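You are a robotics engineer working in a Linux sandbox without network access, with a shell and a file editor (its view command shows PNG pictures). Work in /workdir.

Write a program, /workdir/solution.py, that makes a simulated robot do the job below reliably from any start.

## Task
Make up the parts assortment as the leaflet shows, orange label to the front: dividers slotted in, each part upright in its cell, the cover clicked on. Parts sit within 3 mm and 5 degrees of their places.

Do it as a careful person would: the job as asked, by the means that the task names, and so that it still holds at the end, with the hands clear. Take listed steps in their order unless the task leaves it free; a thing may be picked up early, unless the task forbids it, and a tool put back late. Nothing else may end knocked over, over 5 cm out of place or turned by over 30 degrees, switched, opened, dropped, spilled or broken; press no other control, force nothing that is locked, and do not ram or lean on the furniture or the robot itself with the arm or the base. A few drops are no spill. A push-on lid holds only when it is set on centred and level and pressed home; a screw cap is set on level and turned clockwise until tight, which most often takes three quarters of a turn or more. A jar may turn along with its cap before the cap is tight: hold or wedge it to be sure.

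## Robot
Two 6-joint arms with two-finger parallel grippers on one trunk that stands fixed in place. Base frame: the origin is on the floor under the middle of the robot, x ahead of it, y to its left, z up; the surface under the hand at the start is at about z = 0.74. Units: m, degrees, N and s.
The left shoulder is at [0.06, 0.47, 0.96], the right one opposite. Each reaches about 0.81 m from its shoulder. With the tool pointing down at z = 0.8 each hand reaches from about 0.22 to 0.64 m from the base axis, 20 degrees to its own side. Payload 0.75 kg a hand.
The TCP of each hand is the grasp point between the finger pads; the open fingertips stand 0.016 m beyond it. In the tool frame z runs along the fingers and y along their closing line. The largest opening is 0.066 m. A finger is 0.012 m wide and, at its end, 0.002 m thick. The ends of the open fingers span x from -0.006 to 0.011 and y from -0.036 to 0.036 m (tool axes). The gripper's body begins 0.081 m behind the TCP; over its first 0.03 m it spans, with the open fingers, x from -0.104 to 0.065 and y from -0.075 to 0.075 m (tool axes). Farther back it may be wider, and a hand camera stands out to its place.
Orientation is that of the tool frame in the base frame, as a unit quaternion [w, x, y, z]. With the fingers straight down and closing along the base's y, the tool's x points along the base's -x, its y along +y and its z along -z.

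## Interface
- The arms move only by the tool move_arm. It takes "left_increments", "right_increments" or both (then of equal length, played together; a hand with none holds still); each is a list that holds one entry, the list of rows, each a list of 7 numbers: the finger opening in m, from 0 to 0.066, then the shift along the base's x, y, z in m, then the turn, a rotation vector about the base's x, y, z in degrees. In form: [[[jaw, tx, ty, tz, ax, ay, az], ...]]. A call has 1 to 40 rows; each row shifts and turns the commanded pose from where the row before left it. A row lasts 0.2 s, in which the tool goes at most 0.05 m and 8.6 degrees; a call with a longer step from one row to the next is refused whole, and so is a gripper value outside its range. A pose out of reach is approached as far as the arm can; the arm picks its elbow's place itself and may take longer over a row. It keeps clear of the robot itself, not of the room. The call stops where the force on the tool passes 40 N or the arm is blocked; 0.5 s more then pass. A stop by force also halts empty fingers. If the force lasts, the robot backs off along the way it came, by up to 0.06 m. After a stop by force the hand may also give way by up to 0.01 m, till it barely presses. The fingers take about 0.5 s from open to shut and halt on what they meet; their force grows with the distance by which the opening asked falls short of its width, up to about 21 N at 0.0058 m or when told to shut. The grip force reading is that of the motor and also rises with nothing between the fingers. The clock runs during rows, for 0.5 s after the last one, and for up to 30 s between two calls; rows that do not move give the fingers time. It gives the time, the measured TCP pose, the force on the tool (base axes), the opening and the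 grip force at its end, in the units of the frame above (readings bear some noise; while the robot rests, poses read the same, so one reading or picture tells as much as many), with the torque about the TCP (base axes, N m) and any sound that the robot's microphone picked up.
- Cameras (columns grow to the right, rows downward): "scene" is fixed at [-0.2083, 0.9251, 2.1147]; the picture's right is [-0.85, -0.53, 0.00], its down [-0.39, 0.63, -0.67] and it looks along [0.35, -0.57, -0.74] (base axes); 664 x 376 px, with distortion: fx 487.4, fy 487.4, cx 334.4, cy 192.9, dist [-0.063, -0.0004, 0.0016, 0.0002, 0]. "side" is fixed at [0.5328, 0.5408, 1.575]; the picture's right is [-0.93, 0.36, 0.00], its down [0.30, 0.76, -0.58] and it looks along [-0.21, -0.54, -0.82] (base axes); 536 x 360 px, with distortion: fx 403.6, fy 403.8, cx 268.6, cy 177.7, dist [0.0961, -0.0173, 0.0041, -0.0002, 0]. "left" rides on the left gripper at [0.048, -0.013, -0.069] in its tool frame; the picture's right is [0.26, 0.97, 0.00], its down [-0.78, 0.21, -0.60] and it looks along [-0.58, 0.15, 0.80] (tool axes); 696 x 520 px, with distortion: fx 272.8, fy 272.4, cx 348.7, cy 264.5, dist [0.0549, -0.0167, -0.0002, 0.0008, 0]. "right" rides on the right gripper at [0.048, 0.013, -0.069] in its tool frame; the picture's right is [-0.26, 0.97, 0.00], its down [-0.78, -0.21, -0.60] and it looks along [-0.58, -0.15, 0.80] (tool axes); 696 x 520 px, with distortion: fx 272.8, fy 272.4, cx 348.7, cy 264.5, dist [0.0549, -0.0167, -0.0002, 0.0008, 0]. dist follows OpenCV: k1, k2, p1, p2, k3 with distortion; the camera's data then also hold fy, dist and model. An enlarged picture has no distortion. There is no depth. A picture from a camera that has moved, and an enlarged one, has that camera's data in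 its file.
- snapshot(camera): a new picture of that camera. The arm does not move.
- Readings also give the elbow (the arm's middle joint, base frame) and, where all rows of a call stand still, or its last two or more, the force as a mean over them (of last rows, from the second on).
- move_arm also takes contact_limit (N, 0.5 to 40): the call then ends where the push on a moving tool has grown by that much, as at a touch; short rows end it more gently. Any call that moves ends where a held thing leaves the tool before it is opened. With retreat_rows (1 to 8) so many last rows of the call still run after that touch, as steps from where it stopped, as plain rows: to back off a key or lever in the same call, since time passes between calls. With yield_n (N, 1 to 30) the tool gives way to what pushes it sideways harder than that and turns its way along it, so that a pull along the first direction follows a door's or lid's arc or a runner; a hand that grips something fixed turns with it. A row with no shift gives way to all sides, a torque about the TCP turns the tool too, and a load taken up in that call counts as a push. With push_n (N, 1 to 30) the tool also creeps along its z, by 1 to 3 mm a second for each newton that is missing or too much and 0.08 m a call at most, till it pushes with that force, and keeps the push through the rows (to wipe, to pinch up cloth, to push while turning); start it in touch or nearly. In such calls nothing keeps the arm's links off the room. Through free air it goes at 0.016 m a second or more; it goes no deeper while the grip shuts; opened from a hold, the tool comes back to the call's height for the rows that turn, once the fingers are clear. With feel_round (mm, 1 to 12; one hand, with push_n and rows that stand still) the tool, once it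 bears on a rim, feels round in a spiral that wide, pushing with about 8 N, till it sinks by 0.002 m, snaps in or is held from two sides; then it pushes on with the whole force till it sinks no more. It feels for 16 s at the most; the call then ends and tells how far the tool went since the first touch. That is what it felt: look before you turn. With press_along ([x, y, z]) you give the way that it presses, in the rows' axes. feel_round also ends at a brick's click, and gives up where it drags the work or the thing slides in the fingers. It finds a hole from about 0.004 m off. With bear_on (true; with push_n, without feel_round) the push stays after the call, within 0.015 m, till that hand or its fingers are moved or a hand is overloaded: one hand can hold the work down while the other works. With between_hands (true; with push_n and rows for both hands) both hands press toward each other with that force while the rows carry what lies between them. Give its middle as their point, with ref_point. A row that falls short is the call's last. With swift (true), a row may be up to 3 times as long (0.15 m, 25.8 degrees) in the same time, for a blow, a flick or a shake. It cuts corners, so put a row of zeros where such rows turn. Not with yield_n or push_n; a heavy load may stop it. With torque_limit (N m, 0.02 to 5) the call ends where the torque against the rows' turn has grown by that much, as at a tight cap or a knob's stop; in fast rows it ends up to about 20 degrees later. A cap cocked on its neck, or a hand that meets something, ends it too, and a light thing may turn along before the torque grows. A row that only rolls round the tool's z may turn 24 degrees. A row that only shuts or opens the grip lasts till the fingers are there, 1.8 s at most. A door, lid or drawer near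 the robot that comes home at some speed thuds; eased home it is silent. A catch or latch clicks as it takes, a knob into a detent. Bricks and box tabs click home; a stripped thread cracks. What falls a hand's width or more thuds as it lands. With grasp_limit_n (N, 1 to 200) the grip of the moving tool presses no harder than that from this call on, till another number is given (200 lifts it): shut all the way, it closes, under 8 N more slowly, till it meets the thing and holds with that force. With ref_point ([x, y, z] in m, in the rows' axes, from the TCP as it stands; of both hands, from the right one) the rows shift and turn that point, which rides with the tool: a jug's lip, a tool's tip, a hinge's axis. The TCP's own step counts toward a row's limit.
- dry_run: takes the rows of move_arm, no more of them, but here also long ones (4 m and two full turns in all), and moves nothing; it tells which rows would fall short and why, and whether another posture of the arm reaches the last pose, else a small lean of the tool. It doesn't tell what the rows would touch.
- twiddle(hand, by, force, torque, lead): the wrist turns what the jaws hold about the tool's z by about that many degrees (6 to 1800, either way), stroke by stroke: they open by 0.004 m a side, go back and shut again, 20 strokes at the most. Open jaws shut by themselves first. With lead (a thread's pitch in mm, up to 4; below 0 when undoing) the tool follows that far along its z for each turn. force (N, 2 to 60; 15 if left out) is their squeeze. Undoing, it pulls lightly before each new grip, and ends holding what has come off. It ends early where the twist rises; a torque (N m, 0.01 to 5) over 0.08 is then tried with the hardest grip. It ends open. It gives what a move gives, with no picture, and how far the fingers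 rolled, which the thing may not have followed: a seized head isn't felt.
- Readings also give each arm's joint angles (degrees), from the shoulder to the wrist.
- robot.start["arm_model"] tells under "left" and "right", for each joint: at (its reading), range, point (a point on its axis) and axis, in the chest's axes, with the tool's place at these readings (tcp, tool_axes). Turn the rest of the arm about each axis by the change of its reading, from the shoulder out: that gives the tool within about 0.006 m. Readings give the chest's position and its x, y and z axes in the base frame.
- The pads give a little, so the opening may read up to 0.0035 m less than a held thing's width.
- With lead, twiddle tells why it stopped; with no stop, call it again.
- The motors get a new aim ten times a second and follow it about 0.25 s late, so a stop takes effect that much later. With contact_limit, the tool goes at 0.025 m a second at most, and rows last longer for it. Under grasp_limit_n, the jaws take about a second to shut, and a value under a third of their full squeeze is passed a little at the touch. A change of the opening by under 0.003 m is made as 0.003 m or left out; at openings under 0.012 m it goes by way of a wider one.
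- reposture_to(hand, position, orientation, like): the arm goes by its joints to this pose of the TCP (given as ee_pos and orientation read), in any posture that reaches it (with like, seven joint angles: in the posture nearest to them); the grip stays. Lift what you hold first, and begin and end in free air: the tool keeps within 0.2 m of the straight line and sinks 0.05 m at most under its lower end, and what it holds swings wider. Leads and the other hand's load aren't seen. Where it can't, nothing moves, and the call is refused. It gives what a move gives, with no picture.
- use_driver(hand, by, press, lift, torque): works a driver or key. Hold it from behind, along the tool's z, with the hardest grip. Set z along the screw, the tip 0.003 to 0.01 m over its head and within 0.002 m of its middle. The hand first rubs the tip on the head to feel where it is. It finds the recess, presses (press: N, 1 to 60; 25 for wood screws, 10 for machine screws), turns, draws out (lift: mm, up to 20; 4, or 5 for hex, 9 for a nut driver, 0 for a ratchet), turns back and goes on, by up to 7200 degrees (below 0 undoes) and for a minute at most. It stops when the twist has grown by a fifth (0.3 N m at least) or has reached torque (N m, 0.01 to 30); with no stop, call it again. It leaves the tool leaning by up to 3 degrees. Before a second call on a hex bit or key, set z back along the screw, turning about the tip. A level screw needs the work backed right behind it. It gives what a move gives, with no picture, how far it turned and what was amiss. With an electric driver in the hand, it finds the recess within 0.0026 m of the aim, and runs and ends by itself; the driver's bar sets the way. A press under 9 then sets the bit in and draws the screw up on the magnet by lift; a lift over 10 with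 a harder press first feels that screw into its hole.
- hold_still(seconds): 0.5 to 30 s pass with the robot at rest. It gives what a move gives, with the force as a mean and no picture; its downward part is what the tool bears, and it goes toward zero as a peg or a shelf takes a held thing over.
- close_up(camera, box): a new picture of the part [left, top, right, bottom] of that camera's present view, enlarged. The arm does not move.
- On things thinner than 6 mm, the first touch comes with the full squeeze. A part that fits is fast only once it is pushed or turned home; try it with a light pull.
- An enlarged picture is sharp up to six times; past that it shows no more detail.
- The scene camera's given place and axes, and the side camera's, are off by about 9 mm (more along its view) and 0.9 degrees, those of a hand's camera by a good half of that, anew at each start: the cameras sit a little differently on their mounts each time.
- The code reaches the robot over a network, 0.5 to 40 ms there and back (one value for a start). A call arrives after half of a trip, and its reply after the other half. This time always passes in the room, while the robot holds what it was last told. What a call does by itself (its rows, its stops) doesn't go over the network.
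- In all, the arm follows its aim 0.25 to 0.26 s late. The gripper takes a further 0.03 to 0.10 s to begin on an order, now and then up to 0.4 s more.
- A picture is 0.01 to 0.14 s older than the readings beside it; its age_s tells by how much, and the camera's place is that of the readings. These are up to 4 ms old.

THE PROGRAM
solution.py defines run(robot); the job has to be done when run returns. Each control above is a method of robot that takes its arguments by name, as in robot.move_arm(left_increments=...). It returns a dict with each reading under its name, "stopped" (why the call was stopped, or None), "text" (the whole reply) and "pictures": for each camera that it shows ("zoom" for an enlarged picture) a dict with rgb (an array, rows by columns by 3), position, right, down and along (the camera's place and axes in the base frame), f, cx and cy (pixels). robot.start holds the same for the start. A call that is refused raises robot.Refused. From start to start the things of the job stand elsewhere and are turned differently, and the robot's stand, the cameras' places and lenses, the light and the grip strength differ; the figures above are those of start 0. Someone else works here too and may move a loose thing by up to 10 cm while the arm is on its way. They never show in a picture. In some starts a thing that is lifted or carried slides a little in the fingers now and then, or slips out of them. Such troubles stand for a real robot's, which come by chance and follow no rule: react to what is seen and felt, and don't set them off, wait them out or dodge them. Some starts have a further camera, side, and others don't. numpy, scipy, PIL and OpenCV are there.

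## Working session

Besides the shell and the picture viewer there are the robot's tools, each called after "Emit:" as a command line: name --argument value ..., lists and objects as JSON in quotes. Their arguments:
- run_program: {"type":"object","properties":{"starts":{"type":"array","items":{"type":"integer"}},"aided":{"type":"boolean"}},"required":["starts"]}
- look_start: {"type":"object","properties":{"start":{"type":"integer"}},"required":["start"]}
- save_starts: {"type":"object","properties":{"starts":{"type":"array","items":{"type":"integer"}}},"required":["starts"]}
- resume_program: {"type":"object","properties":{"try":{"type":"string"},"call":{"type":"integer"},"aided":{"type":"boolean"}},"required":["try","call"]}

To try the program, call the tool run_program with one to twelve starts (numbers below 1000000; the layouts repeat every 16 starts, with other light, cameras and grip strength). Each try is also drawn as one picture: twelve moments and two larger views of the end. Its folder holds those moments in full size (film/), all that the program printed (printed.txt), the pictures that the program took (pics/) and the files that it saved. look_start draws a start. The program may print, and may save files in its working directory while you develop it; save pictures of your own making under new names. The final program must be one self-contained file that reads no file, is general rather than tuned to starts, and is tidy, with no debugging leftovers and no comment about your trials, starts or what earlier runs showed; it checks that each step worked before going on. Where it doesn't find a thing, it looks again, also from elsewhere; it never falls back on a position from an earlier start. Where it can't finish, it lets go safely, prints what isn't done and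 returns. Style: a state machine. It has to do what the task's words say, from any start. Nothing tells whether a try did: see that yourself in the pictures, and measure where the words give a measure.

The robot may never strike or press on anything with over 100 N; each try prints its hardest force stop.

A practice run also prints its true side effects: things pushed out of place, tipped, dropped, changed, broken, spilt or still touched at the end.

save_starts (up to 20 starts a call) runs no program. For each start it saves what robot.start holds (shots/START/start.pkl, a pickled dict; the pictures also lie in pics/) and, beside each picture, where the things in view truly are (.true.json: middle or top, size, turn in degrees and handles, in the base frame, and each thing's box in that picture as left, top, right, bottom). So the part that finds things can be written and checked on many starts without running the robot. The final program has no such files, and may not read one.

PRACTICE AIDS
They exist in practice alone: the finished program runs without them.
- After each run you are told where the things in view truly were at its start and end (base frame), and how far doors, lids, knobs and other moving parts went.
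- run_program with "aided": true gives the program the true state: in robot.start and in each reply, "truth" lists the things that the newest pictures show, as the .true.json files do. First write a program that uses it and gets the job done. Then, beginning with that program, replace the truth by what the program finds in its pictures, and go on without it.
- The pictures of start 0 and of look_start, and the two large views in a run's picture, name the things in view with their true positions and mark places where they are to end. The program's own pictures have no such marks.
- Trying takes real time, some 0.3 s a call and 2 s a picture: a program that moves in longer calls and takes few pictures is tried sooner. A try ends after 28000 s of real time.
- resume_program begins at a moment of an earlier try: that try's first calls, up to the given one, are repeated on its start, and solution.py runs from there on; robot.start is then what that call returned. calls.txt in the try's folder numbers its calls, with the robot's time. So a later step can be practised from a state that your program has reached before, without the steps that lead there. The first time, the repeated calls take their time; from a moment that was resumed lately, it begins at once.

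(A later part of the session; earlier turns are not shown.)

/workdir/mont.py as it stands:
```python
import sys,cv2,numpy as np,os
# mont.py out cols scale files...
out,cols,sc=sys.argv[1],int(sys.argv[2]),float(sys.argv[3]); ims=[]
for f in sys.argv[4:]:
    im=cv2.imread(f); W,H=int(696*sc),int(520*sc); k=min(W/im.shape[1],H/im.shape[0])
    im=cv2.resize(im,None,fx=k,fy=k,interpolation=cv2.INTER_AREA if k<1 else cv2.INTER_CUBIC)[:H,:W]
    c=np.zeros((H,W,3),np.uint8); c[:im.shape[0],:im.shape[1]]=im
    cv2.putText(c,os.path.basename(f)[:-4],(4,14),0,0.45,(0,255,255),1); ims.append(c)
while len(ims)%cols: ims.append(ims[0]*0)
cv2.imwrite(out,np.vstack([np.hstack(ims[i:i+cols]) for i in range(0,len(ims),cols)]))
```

```bash
cd /workdir && for s in 0 1 2 3 4 5 6 7 8 9; do echo "== $s"; grep -E "DROP.*cover|VERDICT" runs/045_start$s/log.txt | cut -c1-200; done; sed -n '/DROP.*cover/,$p' runs/045_start1/log.txt | head -40 | cut -c1-190
```

```text
== 0
VERDICT FAIL 16 case [0.347, -0.006, 0.752] -91.0 long:0.7 long:0.7 short:0.7 short:0.7 silver:0.9 red:0.1 yellow:0.1 green:2.2 copper:1.0 pink:0.0 BAD gold:89.2/-1/-4/t180 BAD cream:332.5/0/-4/t0 BAD
== 1
DROP 612 cover (379.8 -33.9 69.5 y90.7 t0.5) [([0.444, -0.097, 0.79], -91.0, 7)] w 0.0
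VERDICT FAIL 16 case [0.333, 0.006, 0.752] -88.0 long:0.5 long:0.5 short:0.5 short:0.5 silver:1.1 BAD red:5.3/0/0/t0 BAD yellow:3.1/0/0/t0 green:1.1 copper:1.0 pink:0.9 gold:2.1 cream:2.2 fluted:0.7 B
== 2
DROP 535 cover (327.7 0.3 65.9 y89.6 t0.3) [([0.379, -0.048, 0.807], -89.0, 16)] w 0.0
VERDICT FAIL 16 case [0.339, -0.001, 0.752] -90.0 long:0.5 long:0.5 short:1.1 short:1.1 BAD silver:8.0/-2/0/t0 red:1.0 yellow:1.4 BAD green:3.0/0/0/t0 copper:1.4 pink:1.0 gold:1.4 BAD cream:5.0/0/0/t0
== 3
DROP 571 cover (484.6 -171.2 68.7 y85.4 t0.7) [([0.525, -0.252, 0.775], -97.0, 0)] w 0.0
VERDICT FAIL 16 case [0.341, 0.001, 0.752] -90.0 long:0.5 long:0.5 short:0.5 short:0.5 silver:1.4 red:1.0 yellow:1.0 green:1.0 copper:0.0 pink:1.0 gold:1.4 cream:1.0 fluted:1.0 BAD clear:310.5/-7/-12/
== 4
DROP 649 cover (545.6 -330.0 30.0 y90.9 t1.4) [([0.542, -0.338, 0.775], -90.0, 0)] w 0.0
VERDICT PASS 16 case [0.341, -0.012, 0.752] -91.0 long:0.7 long:0.7 short:0.7 short:0.7 silver:1.9 red:0.1 yellow:1.4 green:0.0 copper:1.0 pink:1.0 gold:1.0 cream:0.1 fluted:1.5 clear:0.0
== 5
DROP 686 cover (559.4 -265.4 36.6 y72.3 t0.5) [([0.551, -0.261, 0.775], -107.0, 0)] w 0.0
VERDICT PASS 16 case [0.346, 0.012, 0.752] -89.0 long:0.7 long:0.7 short:0.7 short:0.7 silver:0.9 red:1.3 yellow:0.1 green:1.0 copper:1.0 pink:1.0 gold:0.1 cream:1.0 fluted:1.0 clear:0.0
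== 6
DROP 674 cover (540.0 -350.7 35.9 y87.3 t0.3) [([0.544, -0.359, 0.775], -92.0, 0)] w 0.0
VERDICT PASS 16 case [0.342, -0.009, 0.752] -89.0 long:0.7 long:0.7 short:0.7 short:0.7 silver:2.0 red:0.9 yellow:0.1 green:0.0 copper:1.0 pink:1.0 gold:0.9 cream:0.9 fluted:0.1 clear:0.0
== 7
DROP 625 cover (544.2 -120.1 72.7 y53.8 t0.2) [([0.579, -0.162, 0.781], -139.0, 4)] w 0.0
VERDICT PASS 16 case [0.386, -0.02, 0.752] -90.0 long:0.5 long:1.1 short:0.5 short:0.5 silver:1.0 red:0.0 yellow:1.0 green:0.0 copper:0.0 pink:1.0 gold:0.0 cream:1.0 fluted:0.0 clear:0.0
== 8
DROP 549 cover (494.8 -151.2 70.2 y94.0 t0.2) [([0.542, -0.23, 0.775], -84.0, 0)] w 0.0
VERDICT PASS 16 case [0.344, -0.007, 0.752] -92.0 long:0.5 long:0.5 short:0.5 short:0.5 silver:1.1 red:0.8 yellow:0.7 green:1.1 copper:0.0 pink:0.1 gold:0.3 cream:1.2 fluted:0.9 clear:0.0
== 9
DROP 555 cover (338.8 9.5 66.5 y89.6 t0.9) [([0.361, -0.002, 0.802], -91.0, 14)] w 0.0
VERDICT FAIL 16 case [0.338, 0.009, 0.752] -90.0 long:0.5 long:0.5 short:0.5 short:0.5 silver:1.4 red:1.4 yellow:1.0 green:1.0 copper:1.0 pink:1.0 gold:1.4 BAD cream:5.0/0/0/t0 BAD fluted:4.1/0/0/t0 B
DROP 612 cover (379.8 -33.9 69.5 y90.7 t0.5) [([0.444, -0.097, 0.79], -91.0, 7)] w 0.0
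   line 612 the held thing left the tool miss [-47.2   38.39  -4.32  -0.18  -0.09   1.06] F [-7.5, -8.4, -0.5] w 0.0
 lost 612 t1001
   relax 613 moved [-1.01 -2.42 -1.74]
   jaw 614 66.0 -> 66.0 moved [-0.51 -0.51  0.3 ]
 search 615 t1003
   fit 617 find_dropped_cover cover e0.71 c0.69 v0.81 n185 OK (357.4 -44.9 10.4 y88.1 t3.9) d [-22.35 -10.98  10.39   3.79  -0.81  -2.56]
   fit 617 find_dropped_cover cover e0.72 c0.70 v0.69 n166 OK (354.4 -34.2 -15.2 y88.3 t5.6) d [-25.36  -0.29 -15.19   5.52  -0.82  -2.37]
   fit 617 find_dropped_cover cover e0.68 c0.69 v0.81 n213 OK (355.6 -45.9 12.3 y88.0 t3.1) d [-24.13 -11.94  -1.71   3.07   0.28  -2.69]
   fit 617 find_dropped_cover cover e0.69 c0.69 v0.84 n183 OK (367.6 -38.1 26.5 y91.8 t14.7) d [-12.19  -4.21  12.49   4.99 -13.78   1.05]
   fit 617 find_dropped_cover cover e0.73 c0.65 v0.72 n166 OK (334.8 -3.1 35.3 y92.3 t4.0) d [-44.99  30.78  -3.73   3.58   1.83   1.63]
   fit 617 find_dropped_cover cover e0.72 c0.71 v0.87 n194 OK (374.1 -32.5 41.3 y91.3 t23.9) d [ -5.65   1.4    2.29  10.53 -21.44   0.62]
PICK 617 t1009 cover left pitch 4 cost 0.1 (334.8 -3.1 35.3 y92.3 t4.0) -> (332.7 4.3 14.5 y91.8 t0.3)
   fit 620 measure case e0.69 c0.56 v0.34 n414 OK (332.0 4.8 0.6 y-88.3 t0.2) d [-0.72  0.48  0.56  0.09  0.13 -0.01]
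   fit 621 measure cover e0.66 c0.56 v0.48 n279 OK (333.0 3.1 25.2 y92.3 t6.3) d [ -1.14   5.64 -10.18   0.86   2.76   0.07]
   settle 625 True [-0.9 -1.1 2.2|-0.2] [-0.1 -0.8 1.9|-0.0] [-0.6 0.2 4.0|0.1] [0.9 -0.4 0.7|0.0]
   jaw 626 0.0 -> 0.0 moved [0.21 0.7  0.02]
   relax 627 moved [-0.01  0.   -1.8 ]
   jaw 628 26.0 -> 26.0 moved [-0.7  -0.09  0.08]
 search 629 t1025
   fit 631 find_dropped_cover cover e0.57 c0.60 v0.63 n159 OK (308.0 23.2 -15.4 y91.6 t1.0) d [-25.    20.13 -15.42  -0.21  -0.98  -0.66]
   fit 631 find_dropped_cover cover e0.67 c0.56 v0.70 n153 OK (329.8 21.5 -11.2 y91.9 t19.6) d [ -3.17  18.43 -11.17  -2.12 -19.44  -0.44]
   fit 631 find_dropped_cover cover e0.63 c0.58 v0.86 n172 OK (352.0 50.5 -1.8 y91.3 t3.4) d [ 19.    47.39 -15.77  -0.04  -3.44  -0.99]
   fit 631 find_dropped_cover cover e0.66 c0.57 v0.74 n162 OK (330.3 12.1 -10.9 y92.3 t22.7) d [ -2.65   9.03 -24.87 -10.8  -19.93  -0.05]
   fit 631 find_dropped_cover cover e0.64 c0.60 v0.78 n195 OK (336.1 49.8 36.1 y91.9 t2.5) d [ 3.17 46.7  -2.86  0.99  2.31 -0.37]
   fit 631 find_dropped_cover cover e0.63 c0.64 v0.79 n211 OK (339.4 41.5 55.2 y90.1 t8.8) d [ 6.46 38.38 16.2  -5.08 -7.14 -2.22]
PICK 631 t1031 cover left pitch 20 cost 0.8 (329.8 21.5 -11.2 y91.9 t19.6) -> (332.0 4.8 14.6 y91.7 t0.2)
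   fit 633 measure case e0.74 c0.45 v0.26 n373 OK (331.4 5.1 1.4 y-88.3 t0.3) d [-0.55  0.31  1.44  0.08  0.26 -0.03]
   fit 634 measure cover e0.63 c0.49 v0.47 n219 OK (327.8 17.1 2.7 y91.5 t22.0) d [-1.43 -4.78 12.97 -3.62 -1.89 -0.92]
   settle 637 True [-0.2 -1.9 -0.7|-0.4] [1.6 0.4 -0.6|-0.1] [0.3 -0.6 -0.5|-0.0]
   jaw 638 0.0 -> 0.0 moved [-0.11 -0.19  0.08]
   relax 639 moved [ 0.07 -0.6  -0.02]
   jaw 640 26.0 -> 26.0 moved [-0.17  1.03 -0.31]
 search 641 t1042
   fit 643 find_dropped_cover cover e0.65 c0.53 v0.71 n201 OK (305.1 49.4 -7.6 y91.4 t3.6) d [-22.72  32.3   -7.64  -2.1   -2.95  -0.09]
   fit 643 find_dropped_cover cover e0.70 c0.54 v0.76 n167 OK (319.6 39.4 -7.2 y91.0 t18.1) d [ -8.14  22.38  -7.25 -10.78 -14.6   -0.53]
   fit 643 find_dropped_cover cover e0.60 c0.53 v0.73 n193 OK (304.6 50.0 -5.3 y91.3 t3.5) d [-23.16  32.93 -19.35  -1.68  -3.05  -0.16]
   fit 643 find_dropped_cover cover e0.70 c0.54 v0.77 n171 OK (325.4 42.5 -6.8 y91.4 t21.1) d [ -2.36  25.49 -20.81  -8.08 -19.45  -0.05]
   fit 643 find_dropped_cover cover e0.59 c0.51 v0.76 n209 OK (291.5 14.7 40.2 y91.9 t1.2) d [-36.3   -2.33   1.16   0.93   0.69   0.42]
   fit 643 find_dropped_cover cover e0.68 c0.58 v0.84 n190 OK (312.4 10.2 47.1 y91.1 t18.7) d [-15.41  -6.85   8.08  -7.06 -17.35  -0.39]
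```

```bash
cd /workdir && cat src/60_bench.py
```

```text
# ---------------------------------------------------------------------------------------------- bench

Plan = collections.namedtuple("Plan", "cost hand thing grip width goal")
FRONT = -90  # the case's yaw with its label towards the robot
WORST = 30  # the cost of the most awkward plan that is still tried


class Bench:
    """What is known of the table and the things on it, and the planning of grips and ways."""

    def __init__(self, hands):
        self.hands, self.steps, self.case = hands, leaflet(), empty_case()
        self.stand, self.cover = Thing("stand", "stand", STAND, 360), self.steps[-1]
        self.things = [self.case, self.stand] + self.steps
        self.edge = None
        for thing, groove in zip(self.steps, GROOVES):
            thing.T, thing.base = self.stand.T @ groove, self.stand

    @property
    def free_hands(self):
        return [hand for hand in self.hands if not hand.load]

    @property
    def todo(self):
        return [thing for thing in self.steps if not thing.seated]

    def known(self, *but):
        return [thing for thing in self.things if thing.found and thing not in but]

    def resting_on(self, base):
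        return [thing for thing in self.things if thing.base is base]

    def relocate(self, thing, T):
        """Notes a new pose of a thing, and of all that rests on it."""
        for load in self.resting_on(thing):
            load.T, load.found = T @ inverse(thing.T) @ load.T, True
        thing.T, thing.found = T, True

    def seat(self, thing, like):
        """The thing's place in the case, turned as much like this pose as it may be."""
        return thing.turned_like(self.case.T @ thing.seat, like)

    def in_cell(self, thing):
        """Whether a part stands upright in its own cell, about as it should."""
        miss = twist_between(thing.T, self.seat(thing, thing.T))
        close = np.linalg.norm(miss[:3]) < 0.012 and np.linalg.norm(miss[3:]) < 0.22
        return thing.base is self.case and not thing.upset and close

    def astray(self):
        """The parts that have fallen over, or into the case before their turn."""
        return [thing for thing in self.todo if thing.kind == "part" and (
            thing.upset or thing.base and thing is not self.todo[0] and not self.in_cell(thing))]

    def has_room(self, thing, T):
        """Whether the things that are known leave room on the table for this one at a pose."""
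        return not any(other.takes_up(apply(T, thing.shape.middle)) for other in self.known(*self.resting_on(thing)))

    def over_case(self, point):
        return np.all(np.abs(apply(inverse(self.case.T), point)[:2]) < CASE.high[:2] + 0.005)

    def assembly(self, base, kinds=("divider",), but=None):
        """One shape for a thing and those of these kinds that rest on it, and the list of them all."""
        loads = [thing for thing in self.resting_on(base) if thing.kind in kinds and thing is not but]
        solids = [solid for load in loads for solid in placed_solids(load.solids, inverse(base.T) @ load.T)]
        return Shape(base.solids + solids) if loads else base.shape, [base] + loads

    def others(self, *but):
        """All that can hide something in a picture."""
        robot = [hand.fingers for hand in self.hands] + [(DECK, pose())]
        return [(thing.opaque, thing.T) for thing in self.known(*but)] + robot

    def cloud(self, *but):
        return np.concatenate([apply(thing.T, thing.shape.cloud) for thing in self.known(*but)])

    def top(self, thing):
        return apply(thing.T, thing.shape.points)[:, 2].max()

    def height_between(self, A, B, reach, *but):
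        """The top of the highest thing within reach of the way from A to B."""
        way = np.linspace(A[:2, 3], B[:2, 3], 20)
        floor = DECK.high[2] + 0.015 if way[:, 0].min() < DECK.high[0] + reach - 0.05 else TABLE_Z
        tops = [self.top(thing) for thing in self.known(*but)
                if np.linalg.norm(way - thing.middle[:2], axis=1).min() < reach + thing.shape.radius]
        return max([floor] + tops)

    @staticmethod
    def gap(tool, opening, cloud):
        """How far the gripper stays from the cloud, the robot's own deck and, but for its fingertips, the table."""
        gripper = gripper_shape(round(min(opening, OPEN), 3))
        nearby = cloud[np.abs(cloud - tool[:3, 3]).max(axis=1) < 0.16]
        x, _, z = apply(tool, gripper.points).T
        to_table = z - TABLE_Z + np.where(gripper.points[:, 2] > 0, 0.004, -0.005)
        to_deck = np.maximum(x - DECK.high[0], z - DECK.high[2]) - 0.012
        return min(to_table.min(), to_deck.min(), gripper.clearance(apply(inverse(tool), nearby)).min(initial=1.0))

    def crowding(self, tool, opening, cloud, least=0.001):
        """What it costs that the gripper comes near to things; infinite if it leaves less than the least gap."""
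        gap = self.gap(tool, opening, cloud)
        return (max(0.009 - gap, 0) / 0.005) ** 2 if gap > least else np.inf

    def opening(self, tool, thing, width):
        """The opening that leaves the fingers as much room to the thing between them as to the things round them."""
        cloud, plays = self.cloud(thing), np.arange(0.007, 0.0215, 0.002)
        return width + max(plays, key=lambda play: min(play / 2, self.gap(tool, width + play, cloud) + 0.001))

    def plan(self, thing, goal, start=None, turning=True):
        """The best hand and grip for taking a thing from its place to the goal, or None."""
        start, cloud, best = thing.T if start is None else start, self.cloud(thing), None
        cloud = cloud[np.min([np.linalg.norm(cloud - T[:3, 3], axis=1) for T in (start, goal)], axis=0) < 0.2]
        grips, widths, grip_costs = thing.grips_at(start)
        goals, known = goal @ thing.turns[:None if turning else 1], {}

        def crowding(tool, opening):
            key = (opening, *(tool[:3].round(4).ravel() + 0.0))
            if key not in known:
                known[key] = self.crowding(tool, opening, cloud)
            return known[key]

        for hand in self.free_hands:
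            takes, puts = start @ grips, goals[:, None] @ grips
            costs = hand.effort(takes) + hand.effort(puts) + grip_costs
            for turned, grip in zip(*np.unravel_index(np.argsort(costs, axis=None), costs.shape)):
                cost, width = costs[turned, grip], widths[grip]
                if cost >= (best.cost if best else WORST):
                    break
                cost += max(crowding(takes[grip], width + play) for play in (0.01, 0.005, 0)[:1 + 2 * thing.upset])
                cost += crowding(puts[turned, grip], width + 0.006) if np.isfinite(cost) else 0
                if cost < (best.cost if best else WORST):
                    best = Plan(cost, hand, thing, grips[grip], width, goals[turned])
        return best

    def plan_shift(self, thing):
        """A plan for shifting a part within its cell, by the grip that set it there if that is still free."""
        goal = self.seat(thing, thing.T)
        last = thing.placing and thing.placing._replace(goal=goal)
        gap = self.gap(thing.T @ last.grip, last.width + 0.009, self.cloud(thing)) if last else 0
        return last if gap > 0.002 else self.plan(thing, goal, turning=False) or (last if gap > 0 else None)

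    def plan_held(self, hand, goal):
        """The best way to turn the thing in a hand for setting it down at the goal, or None."""
        thing, goals, cloud = hand.load, goal @ hand.load.turns, self.cloud(hand.load)
        tools = goals @ inverse(hand.hold)
        costs = hand.effort(tools, least=0)
        for k in np.flatnonzero(np.isfinite(costs)):
            costs[k] += self.crowding(tools[k], hand.span + 0.006, cloud, least=-0.0015)
        best = np.argmin(costs)
        if np.isinf(costs[best]):
            return None
        return Plan(costs[best], hand, thing, inverse(hand.hold), hand.span, goals[best])

    def plan_down(self, hand):
        """The best way to set the thing in a hand down on a free spot, upright if it can be; or None."""
        for lying, spot in itertools.product((False, True), self.free_spots(hand.load, hand)[:120]):
            plans = [self.plan_held(hand, T) for T in hand.load.rests(spot, lying)]
            if any(plans):
                return min(filter(None, plans), key=lambda plan: plan.cost)
        return None

    def free_spots(self, thing, hand, avoid=()):
        """Free places on the table, away from the poses of the case in `avoid`, the handiest for a hand first."""
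        cloud = np.concatenate([self.cloud(thing)] + [apply(T, CASE.cloud[::8]) for T in avoid])
        xs, ys = np.arange(self.edge + 0.06, 0.58, 0.02), np.arange(-0.46, 0.47, 0.02)
        spots = np.array(list(itertools.product(xs, ys)))
        room = cKDTree(cloud[:, :2]).query(spots)[0] - thing.shape.radius
        reach, way = (np.linalg.norm(spots - point[:2], axis=1) for point in (hand.chain.shoulder, thing.middle))
        costs = np.abs(reach - 0.4) / 0.1 + np.maximum(0.05 - room, 0) / 0.015 + way / 0.4
        return [spots[k] for k in np.argsort(costs) if room[k] > 0.02]

    def plan_aside(self, thing, avoid=(), then=None, lying=False):
        """The best plan for setting a thing down on a free spot, from where it can go on to the pose `then`.

        A part that is laid down `lying` is laid so that it can be stood up from there.
        """
        plans, takes = [], thing.T @ thing.grips_at(thing.T)[0]
        hands = [hand for hand in self.free_hands if np.isfinite(hand.effort(takes)).any()]
        spots = (spot for spot in self.free_spots(thing, self.hands[thing.kind == "cover"], avoid)
                 if any(np.isfinite(hand.effort(standing(*spot) @ thing.grips)).any() for hand in hands))
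        for spot in itertools.islice(spots, 20 if self.plan(thing, thing.T, turning=False) else 0):
            goal = standing(*spot) if lying else then
            for first in filter(None, (self.plan(thing, T) for T in thing.rests(spot, lying))):
                second = first._replace(cost=0) if goal is None else self.plan(thing, goal, start=first.goal)
                plans += [first._replace(cost=first.cost + second.cost)] if second else []
            if plans and (min(plan.cost for plan in plans) < 2.5 or len(plans) > 12):
                break
        return min(plans, key=lambda plan: plan.cost, default=None)

    def strain(self, case, things):
        """How hard it is to put each of the things into the case at this pose, with the hand on its side."""
        costs = []
        for thing in things:
            hand = self.hands[0] if thing.kind == "part" or thing.T[1, 3] >= 0 else self.hands[1]
            costs.append(min(8.0, np.min(hand.effort(case @ thing.seat @ thing.grips) + thing.costs)))
        return np.array(costs)

    def slides(self, x, y):
        """Paths on which the case slides to x and y and turns its label to the front, each with its cost."""
        start, share = self.case.T, np.linspace(0, 1, 31)
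        spin, early, late = wrap(FRONT - yaw_of(start)), np.minimum(2 * share, 1), np.maximum(2 * share - 1, 0)
        angles = [spin, spin - 360 * np.sign(spin)] if abs(spin) > 140 else [spin]
        orders = [(share, share, 0), (early, late, 1), (late, early, 1)] if abs(spin) > 15 else [(share, share, 0)]
        for angle, (slid, turned, cost) in itertools.product(angles, orders):
            places = start[:2, 3] + np.outer(slid, (x, y) - start[:2, 3])
            yaws = yaw_of(start) + turned * angle
            yield [standing(*place, yaw) for place, yaw in zip(places, yaws)], cost + abs(angle) / 90

    def route(self, things):
        """The best path for the case to a place for working on the things, and the parts in its way."""
        load = self.resting_on(self.case)
        parts = [thing for thing in self.known(*load) if thing.kind == "part"]
        fixed = self.cloud(self.case, *parts, *load)[::3]
        points = np.vstack([thing.middle for thing in parts] + [fixed[np.abs(fixed[:, 1]) < 0.35]])
        loose = np.arange(len(points)) < len(parts)
        xs, ys = max(self.edge + 0.095, 0.335) + np.arange(0, 0.09, 0.02), np.arange(-0.06, 0.09, 0.015)
        routes = []
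        for x, y in itertools.product(xs, ys):
            strains = self.strain(standing(x, y, FRONT), things)
            for path, cost in self.slides(x, y):
                beyond = np.array([np.abs(apply(inverse(T), points)[:, :2]) - CASE.high[:2] for T in path])
                gaps = np.linalg.norm(np.maximum(beyond, 0), axis=2)
                blocked = gaps[1:].min(axis=0) < np.minimum(np.where(loose, 0.036, 0.012), gaps[0] - 0.001)
                blocked |= loose & (gaps[-1] < 0.03)
                if not blocked[~loose].any():
                    cost += 3 * strains[0] + strains.sum() + 2 * blocked.sum()
                    routes.append((cost, path, list(itertools.compress(parts, blocked))))
        return min(routes, key=lambda route: route[0], default=(0, None, None))[1:]

    def stroke(self, path):
        """The plan that drags the case farthest along the path, and that part of the path."""
        case, best = self.case, None
        load = self.resting_on(case)
        inside = np.concatenate([apply(thing.T, thing.shape.cloud) for thing in load] + [np.zeros((1, 3))])
        outside = self.cloud(case, *load)
        for hand in self.free_hands:
            tools = np.array(path)[:, None] @ case.grips
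            efforts = hand.effort(tools)
            counts = np.cumprod(np.isfinite(efforts), axis=0).sum(axis=0)
            for grip in np.argsort(-counts):
                count = counts[grip]
                if count < 4 or best and -count / 4 > best[0].cost:
                    break
                cost = efforts[:count, grip].max() + 1.5 * case.costs[grip] - count / 4
                cost += self.crowding(tools[0, grip], 0.012, inside)
                if np.isfinite(cost):
                    cost += max(self.crowding(tool, 0.016, outside) for tool in tools[:count:3, grip])
                if cost < (best[0].cost if best else np.inf):
                    best = Plan(cost, hand, case, case.grips[grip], case.widths[grip], path[count - 1]), path[:count]
        return best or (None, None)
```

```bash
cd /workdir && for s in 1 2 3 7 8 9; do n=$(grep -E "find_dropped_cover" runs/045_start$s/log.txt | head -1 | awk '{print $2}'); echo $s $n $(ls runs/045_start$s/pics | awk -F_ -v n=$n '$1>=n-2 && $1<=n+3' | grep png | tr '\n' ' '); ls runs/045_start$s/state | tail -4 | tr '\n' ' '; echo; done; cat src/50_hand.py | sed -n 1,140p
```

```text
1 617 617_left.png 618_zoom.png 620_left.png
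679.z 681.z 689.z 691.z 
2 540 538_zoom.png 540_left.png 541_zoom.png
592.z 596.z 598.z 600.z 
3 576 576_left.png 577_zoom.png 579_left.png
638.z 640.z 642.z 644.z 
7 630 629_left.png 630_zoom.png 633_left.png
601.z 604.z 607.z 630.z 
8 554 553_right.png 554_zoom.png 557_right.png
533.z 554.z 556.z 558.z 
9 560 561_left.png 562_zoom.png
599.z 608.z 610.z 612.z 


# ----------------------------------------------------------------------------------------------- hand

ERRORS = 15  # six joint offsets, the shift of the arm's foot and the twist of the camera on its mount


class Hand(Drive):
    """An arm with its gripper and camera, in true poses: the readings corrected by the calibrated errors."""

    def __init__(self, robot, side):
        super().__init__(robot, side)
        self.lens = robot.start["pictures"][side]
        self.drawn_mount = inverse(self.tool_reading(robot.start)) @ View(self.lens).camera
        self.errors = np.zeros(ERRORS)
        self.load = None  # the thing in the fingers
        self.hold, self.span = None, 0  # its pose in the tool frame and its width

    @property
    def mount(self):
        return moved(self.drawn_mount, self.errors[9:])

    def tool_at(self, joints):
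        return shifted(self.chain.forward(joints + np.degrees(self.errors[:6])), self.errors[6:9])

    def joints_for(self, tool):
        return self.chain.solve(shifted(tool, -self.errors[6:9])) - np.degrees(self.errors[:6])

    @property
    def tool(self):
        return self.tool_at(self.joints)

    @property
    def width(self):
        return self.read("grip_width")

    @property
    def inward(self):
        """The level direction from the tool to the shoulder. A hand that is blocked from below gives way against it."""
        return unit((self.chain.shoulder - self.tool[:3, 3]) * (1, 1, 0))

    @property
    def fingers(self):
        return Shape(finger_solids(self.width)), self.tool

    def bearing(self, point):
        """The direction of a point from the shoulder."""
        x, y, _ = point - self.chain.shoulder
        return np.degrees(np.arctan2(y, x))

    def margin(self, tools):
        """Degrees by which the joints stay within their comfortable ranges at these poses."""
        joints = self.joints_for(tools)
        return np.minimum(joints - JOINT_LOW, JOINT_HIGH - joints).min(axis=-1)

    def effort(self, tools, least=0.3):
        """How awkward it is to reach these poses from above; infinite where it can't be done."""
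        margin = np.minimum(self.margin(tools), self.margin(lifted(tools, 0.07)))
        tight = (np.maximum(18 - margin, 0) / 9) ** 2 + 2 * np.maximum(2.5 - margin, 0)
        twisted = np.sum((self.joints_for(tools)[..., 3::2] / (130, 170)) ** 2, axis=-1)
        return np.where((margin > least) & (tools[..., 2, 2] < -0.47), tight + twisted, np.inf)

    def error_twists(self, joints, origin):
        """How each of the errors displaces a thing that the camera sees at origin."""
        frames, tool = self.chain.frames(joints + np.degrees(self.errors[:6])), self.tool_at(joints)
        axes = np.array([F[:3, k] for F, k in zip(frames, JOINT_AXES)] + list(tool[:3, :3].T))
        pivots = np.array([F[:3, 3] + self.errors[6:9] for F in frames] + [(tool @ self.mount)[:3, 3]] * 3)
        turns = np.c_[np.cross(axes, origin - pivots), axes].T
        return np.c_[turns[:, :6], np.eye(6, 3), np.eye(6, 3) @ tool[:3, :3], turns[:, 6:]]

    def line(self, *goals, step=0.02, **options):
        """Moves along straight lines through the goals."""
        path, start = [], self.tool
        for goal in goals:
            twist = twist_between(start, goal)
            count = int(max(np.linalg.norm(twist[:3]) / step, np.linalg.norm(twist[3:]) / (5 * step))) + 1
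            path += [self.joints_for(moved(start, twist * k / count)) for k in range(1, count + 1)]
            start = goal
        stopped = self.follow(path, **options)
        if self.load:
            self.load.T = self.tool @ self.hold
        return stopped

    def travel(self, goal, height):
        """Rises to the height, swings over by the joints and sinks to the goal."""
        start = self.tool
        above = [lifted(T, max(0.0, height - T[2, 3])) for T in (start, goal)]
        first, last = (self.chain.solve(T) for T in above)
        count = int(np.max(np.abs(last - first) / (3.5, 3.5, 5, 7, 7, 7))) + 1
        swing = [self.chain.forward(first + (last - first) * k / count) for k in range(1, count)]
        swing = [lifted(T, max(0.0, height - T[2, 3])) for T in swing]
        return self.line(above[0], *swing, above[1], goal, step=0.036)

    def wiggle(self, goal, degrees, rows):
        """Moves slowly to the goal while the wrist circles, which works a thing into a close fit."""
        start, wrist = self.tool, pose((0, 0, HAND))
        circle = [pose(rotation=rotation_matrix(turn(2, 72 * k) @ (degrees, 0, 0))) for k in range(1, rows)] + [pose()]
        path = [blend(start, goal, (k + 1) / rows) @ inverse(wrist) @ T @ wrist for k, T in enumerate(circle)]
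        return self.line(*path, free=False)

    def settle(self, goal, good, tries=6):
        """Goes to the goal again and again until the miss, a twist, is good."""
        for _ in range(tries):
            if good(twist_between(self.tool, goal)):
                return True
            if self.line(goal):
                return False
        return good(twist_between(self.tool, goal))

    def trim(self, goal, within, tries=24):
        """Brings the load's foot to the goal. Small level corrections are left to the wrist, which has less play."""
        for attempt in range(tries):
            miss, joints = twist_between(self.tool @ self.hold, goal), self.joints
            level = abs(miss[2]) < 0.0017 and np.linalg.norm(miss[3:5]) < 0.022
            if level and np.linalg.norm(miss[:2]) + 0.01 * abs(miss[5]) < within * (1 + attempt / tries):
                return True
            J = self.error_twists(joints, self.load.T[:3, 3])[(0, 1, 5), 3:6]
            turns = np.degrees(np.linalg.lstsq(J, miss[[0, 1, 5]], rcond=None)[0])
            by_wrist = level and np.abs(turns).max() < 1.3
            if self.line(self.tool_at(joints + np.r_[0, 0, 0, turns]) if by_wrist else goal @ inverse(self.hold)):
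                break
        return False

    def facing(self, target, away, yaw, pitch, above=15):
        """The tool pose that shows the target from so far away, so many degrees above the picture's middle."""
        camera = pose(rotation=tool_axes(yaw, pitch)) @ self.mount
        ray = camera[:3, :3] @ turn(0, above) @ UP
        return pose(np.asarray(target) - away * ray - camera[:3, 3], tool_axes(yaw, pitch))

    def picture(self, points=None):
        """A new view, enlarged round the points if they are given."""
        if points is None:
            picture = self.robot.snapshot(camera=self.side)["pictures"][self.side]
        else:
            picture = self.robot.close_up(camera=self.side, box=self.box_round(points))["pictures"]["zoom"]
        view = View(picture)
        view.joints = self.chain.solve(view.camera @ inverse(self.drawn_mount))
        return self.placed(view)

    def finger_picture(self):
```

```bash
cd /workdir && python3 mont.py /tmp/m.png 3 0.75 runs/045_start1/pics/617_left.png runs/045_start2/pics/540_left.png runs/045_start3/pics/576_left.png runs/045_start7/pics/629_left.png runs/045_start8/pics/553_right.png runs/045_start9/pics/561_left.png; for s in 1 2 3 7 8 9; do ls runs/045_start$s/pics | grep png | tail -150 | tr '\n' ' ' | grep -oE "(5[3-9]|6[0-3])[0-9]_[a-z]+" | tr '\n' ' '; echo; echo; done | cut -c1-600
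```

```text
533_zoom 535_zoom 536_left 540_left 541_zoom 547_left 548_zoom 551_zoom 553_zoom 557_zoom 562_scene 563_left 568_left 570_zoom 572_zoom 574_zoom 577_zoom 579_zoom 580_left 582_left 583_zoom 592_left 593_zoom 596_zoom 598_zoom 601_zoom 603_zoom 604_left 607_left 608_zoom 617_left 618_zoom 620_left 621_zoom 623_left 624_zoom 626_left 627_zoom 630_left 631_zoom 633_left 634_zoom 636_left 637_zoom 639_left 

531_left 532_zoom 537_left 538_zoom 540_left 541_zoom 544_left 545_zoom 547_left 548_zoom 550_left 551_zoom 553_left 554_zoom 556_left 557_zoom 559_left 560_zoom 562_left 563_zoom 565_left 566_zoom 570_zoom 572_zoom 577_zoom 582_scene 583_right 588_zoom 590_right 591_zoom 598_zoom 600_right 601_zoom 610_zoom 613_right 614_zoom 621_zoom 623_right 624_zoom 631_right 632_zoom 633_zoom 635_right 636_zoom 

531_zoom 533_zoom 534_left 536_left 537_zoom 548_left 549_zoom 551_zoom 553_zoom 560_zoom 562_zoom 563_left 568_left 569_zoom 576_left 577_zoom 579_left 580_zoom 582_left 583_zoom 585_left 586_zoom 588_left 589_zoom 591_left 592_zoom 594_left 595_zoom 597_left 598_zoom 600_left 601_zoom 603_left 604_zoom 608_zoom 610_zoom 616_zoom 621_scene 622_right 627_zoom 629_zoom 631_zoom 633_zoom 635_zoom 

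535_left 536_zoom 538_zoom 540_zoom 545_zoom 547_zoom 548_left 552_left 553_zoom 562_left 563_zoom 565_zoom 567_zoom 570_zoom 572_zoom 573_left 576_left 577_zoom 589_left 590_zoom 592_zoom 594_zoom 601_scene 602_left 607_left 609_zoom 611_zoom 613_zoom 616_zoom 618_zoom 619_left 624_left 625_zoom 629_left 630_zoom 633_left 634_zoom 636_left 637_zoom 639_left 

530_right 533_right 534_zoom 540_right 541_zoom 543_right 544_zoom 553_right 554_zoom 557_right 558_zoom 560_right 561_zoom 563_right 564_zoom 566_right 567_zoom 569_right 570_zoom 572_right 573_zoom 575_right 576_zoom 578_right 579_zoom 581_right 582_zoom 584_zoom 586_zoom 593_zoom 598_scene 599_right 604_zoom 606_zoom 608_zoom 610_zoom 612_zoom 617_zoom 619_zoom 620_right 624_right 625_zoom 626_zoom 630_right 631_zoom 632_zoom 639_right 

530_left 531_zoom 538_left 539_zoom 541_left 542_zoom 561_left 562_zoom 564_left 565_zoom 567_left 568_zoom 570_left 571_zoom 573_left 574_zoom 577_left 578_zoom 580_left 581_zoom 583_left 584_zoom 586_left 587_zoom 589_left 590_zoom 593_zoom 595_zoom 599_zoom 604_scene 605_right 610_zoom 612_right 613_zoom 622_zoom 625_left 626_zoom 634_zoom 637_zoom 639_zoom 
```

View /tmp/m.png

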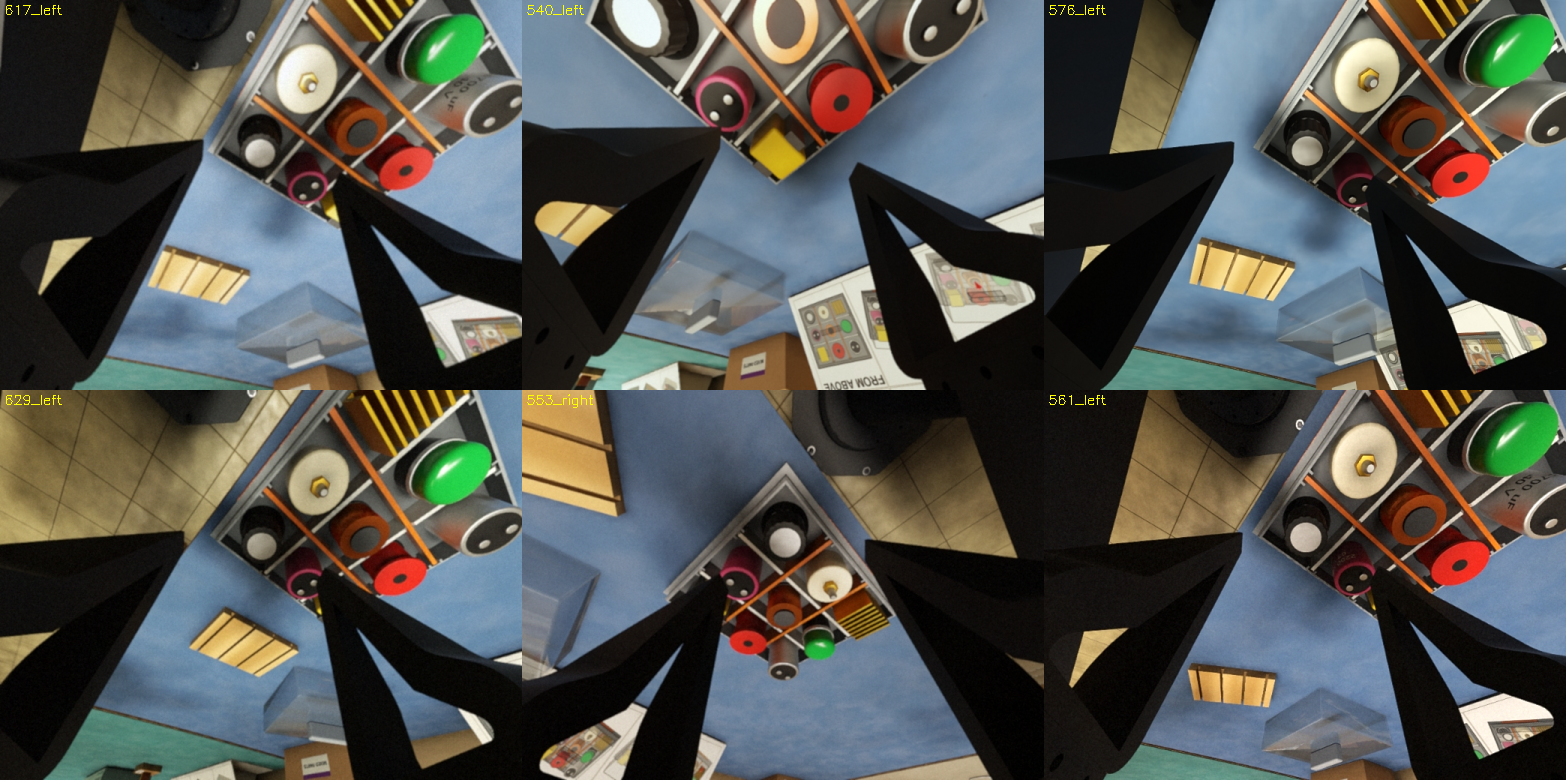

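```bash
cd /workdir && for s in 1 2 3 7 8 9; do ls runs/045_start$s/pics | grep png | sed 's/.png//' | tr '\n' ' ' | awk '{for(i=1;i<=NF;i++) if($i~/scene/) k=i; for(j=k;j<k+8;j++) printf "%s ",$j; print ""}'; done; for s in 1 2 3 7 8 9; do n=$(grep -E "DROP.*cover" runs/045_start$s/log.txt | awk '{print $2}'); echo $s $n $(ls runs/045_start$s/state | awk -F. -v n=$n '$1>=n-30 && $1<=n+20' | tr '\n' ' '); done
```

```text
747_scene 748_left 749_right      
653_scene 654_left 655_right      
701_scene 702_left 703_right      
720_scene 721_left 722_right      
643_scene 644_left 645_right      
667_scene 668_left 669_right      
1 612 582.z 585.z 588.z 591.z 594.z 617.z 629.z 631.z
2 535 507.z 510.z 513.z 516.z 519.z 540.z 548.z 550.z
3 571 542.z 545.z 548.z 551.z 554.z 576.z 578.z 580.z 588.z 590.z
7 625 595.z 598.z 601.z 604.z 607.z 630.z
8 549 521.z 524.z 527.z 530.z 533.z 554.z 556.z 558.z
9 555 525.z 528.z 531.z 534.z 537.z 540.z 560.z 570.z 572.z
```

```bash
cd /workdir && for s in 1 2 3 7 8 9; do ls runs/045_start$s/pics | grep png | sed 's/.png//' | tr '\n' ' ' | awk '{n=0;for(i=1;i<=NF;i++) if($i~/scene/) K[++n]=i; k=K[n-1]; for(j=k;j<k+8;j++) printf "%s ",$j; print ""}'; done; head -3 runs/045_start1/calls.txt; grep -n "scene" runs/045_start1/calls.txt | cut -c1-100
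```

```text
663_scene 664_right 669_zoom 672_left 673_zoom 683_zoom 685_left 686_zoom 
582_scene 583_right 588_zoom 590_right 591_zoom 598_zoom 600_right 601_zoom 
621_scene 622_right 627_zoom 629_zoom 631_zoom 633_zoom 635_zoom 641_zoom 
676_scene 677_right 682_zoom 684_zoom 686_zoom 694_zoom 696_zoom 697_right 
598_scene 599_right 604_zoom 606_zoom 608_zoom 610_zoom 612_zoom 617_zoom 
604_scene 605_right 610_zoom 612_right 613_zoom 622_zoom 625_left 626_zoom 
1 1.1 s reposture_to
2 1.9 s reposture_to
3 6.1 s move_arm
```

```bash
cd /workdir && python3 mont.py /tmp/m.png 3 0.7 runs/045_start1/pics/669_zoom.png runs/045_start2/pics/588_zoom.png runs/045_start3/pics/627_zoom.png runs/045_start7/pics/682_zoom.png runs/045_start8/pics/604_zoom.png runs/045_start9/pics/610_zoom.png; python3 -c "
from PIL import Image
print(Image.open('/workdir/runs/045_start1/pics/669_zoom.png').size)"; cat runs/045_start1/pics/669_zoom.json | head -c 600; sed -n 140,231p src/50_hand.py
```

```text
(696, 517)
{"position": [0.3045, -0.099, 1.0544], "right": [-0.6448, 0.7622, 0.0573], "down": [0.6171, 0.4749, 0.6274], "along": [0.451, 0.4399, -0.7765], "f": 591.5, "cx": 346.7, "cy": 424.9, "age_s": 0.053}    def finger_picture(self):
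        """An enlarged view of the open fingers, all in one black, so that only their outline shows."""
        view = self.picture(apply(self.tool, [(0, 0.05, 0.016), (0, -0.05, 0.016)]))
        view.tones[..., 0] = np.maximum(view.tones[..., 0], np.percentile(view.tones[..., 0], 60) - 0.7)
        return view

    def placed(self, view):
        """Gives a view its camera's true pose and the fingers that hide part of it."""
        tool = self.tool_at(view.joints)
        view.camera, view.fingers = tool @ self.mount, (Shape(finger_solids(self.width)), tool)
        return view

    def box_round(self, points):
        local = apply(inverse(self.tool @ self.mount), points)
        flat = local[:, :2] / np.maximum(local[:, 2:], 0.01)
        square = np.minimum(np.sum(flat ** 2, axis=1, keepdims=True), 2.0)
        flat *= 1 + self.lens["dist"][0] * square + self.lens["dist"][1] * square ** 2
        size = np.array(self.lens["rgb"].shape[1::-1])
        pixels = np.clip(flat * self.lens["f"] + (self.lens["cx"], self.lens["cy"]), 0, size)
        span = size * np.clip(np.max(np.ptp(pixels, axis=0) / size) * 1.1, 1 / 6, 1)
        corner = np.clip((pixels.min(axis=0) + pixels.max(axis=0) - span) / 2, 0, size - span)
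        return [int(value) for value in (*corner, *(corner + span))]


Sighting = collections.namedtuple("Sighting", "hand view of_case score seen weight")


class Calibration:
    """Joint offsets and camera mounts of both hands, from sightings of the resting case and of the fingers.

    The unknowns are the errors of each hand, then x, y and yaw of the case.
    """
    PRIOR = np.r_[np.radians([0.8] * 3 + [2.8] * 3), (0.008, 0.008, 0.003),
                  (0.006, 0.005, 0.007), np.radians([0.5] * 3)]
    LOOSE = spread(shift=0.0004, tilt=0.1)  # what the errors leave unexplained

    def __init__(self, hands, case):
        self.hands, self.sightings = hands, []
        self.case = standing(*case[:2, 3], yaw_of(case))
        self.covariance = np.diag(np.r_[np.tile(self.PRIOR, len(hands)), 0.01, 0.01, 0.06] ** 2)

    def jacobian(self, hand, view, of_case, origin):
        J, first = np.zeros((6, len(self.covariance))), ERRORS * self.hands.index(hand)
        J[:, first:first + ERRORS] = hand.error_twists(view.joints, origin)
        if of_case:
            J[(0, 1, 5), (-3, -2, -1)] = -1
        else:
            J[:, first:first + 9] = 0
        return J

    def expected(self, hand, view, of_case):
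        return self.case if of_case else hand.tool_at(view.joints)

    def measure(self, hand, view, of_case):
        """Fits the case, or else the fingers."""
        guess = self.expected(hand, hand.placed(view), of_case)
        J = self.jacobian(hand, view, of_case, guess[:3, 3])
        shape, others, enough = (CASE, [view.fingers], 0.85) if of_case else (view.fingers[0], [], 0.97)
        fit = Fit([view], shape, guess, 1.5 * J @ self.covariance @ J.T + self.LOOSE, others, enough)
        weight = np.linalg.solve(np.eye(6) + fit.weight @ self.LOOSE, fit.weight)
        return Sighting(hand, view, of_case, fit.score, inverse(view.camera) @ fit.T, weight)

    def add(self, sighting, least):
        """Takes a sighting into account if its score is high enough. Returns whether it is."""
        if sighting.score >= least:
            self.sightings.append(sighting)
            self.solve()
        return sighting.score >= least

    def revise(self):
        """Measures all sightings again with what is known by now."""
        again = [self.measure(old.hand, old.view, old.of_case) for old in self.sightings]
        self.sightings = [max(pair, key=lambda sighting: sighting.score) for pair in zip(again, self.sightings)]
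        self.solve()

    def solve(self):
        """Gauss-Newton steps that grow less and less tolerant of sightings that disagree."""
        prior = 1 / np.r_[np.tile(self.PRIOR, len(self.hands)), 1, 1, 1] ** 2
        for tolerance in (1e6, 1e4, 100, 20, 12, 12):
            errors = np.concatenate([hand.errors for hand in self.hands] + [np.zeros(3)])
            normal, pull = np.diag(prior), -prior * errors
            for hand, view, of_case, _, seen, weight in self.sightings:
                T = hand.tool_at(view.joints) @ hand.mount @ seen
                miss = twist_between(T, self.expected(hand, view, of_case))
                J = self.jacobian(hand, view, of_case, T[:3, 3])
                weight = weight / (1 + miss @ weight @ miss / tolerance)
                normal, pull = normal + J.T @ weight @ J, pull + J.T @ weight @ miss
            self.covariance = np.linalg.inv(normal)
            step = self.covariance @ pull
            for hand, change in zip(self.hands, step[:-3].reshape(-1, ERRORS)):
                hand.errors += change
            self.case = moved(self.case, np.insert(step[-3:], 2, (0, 0, 0)))
```

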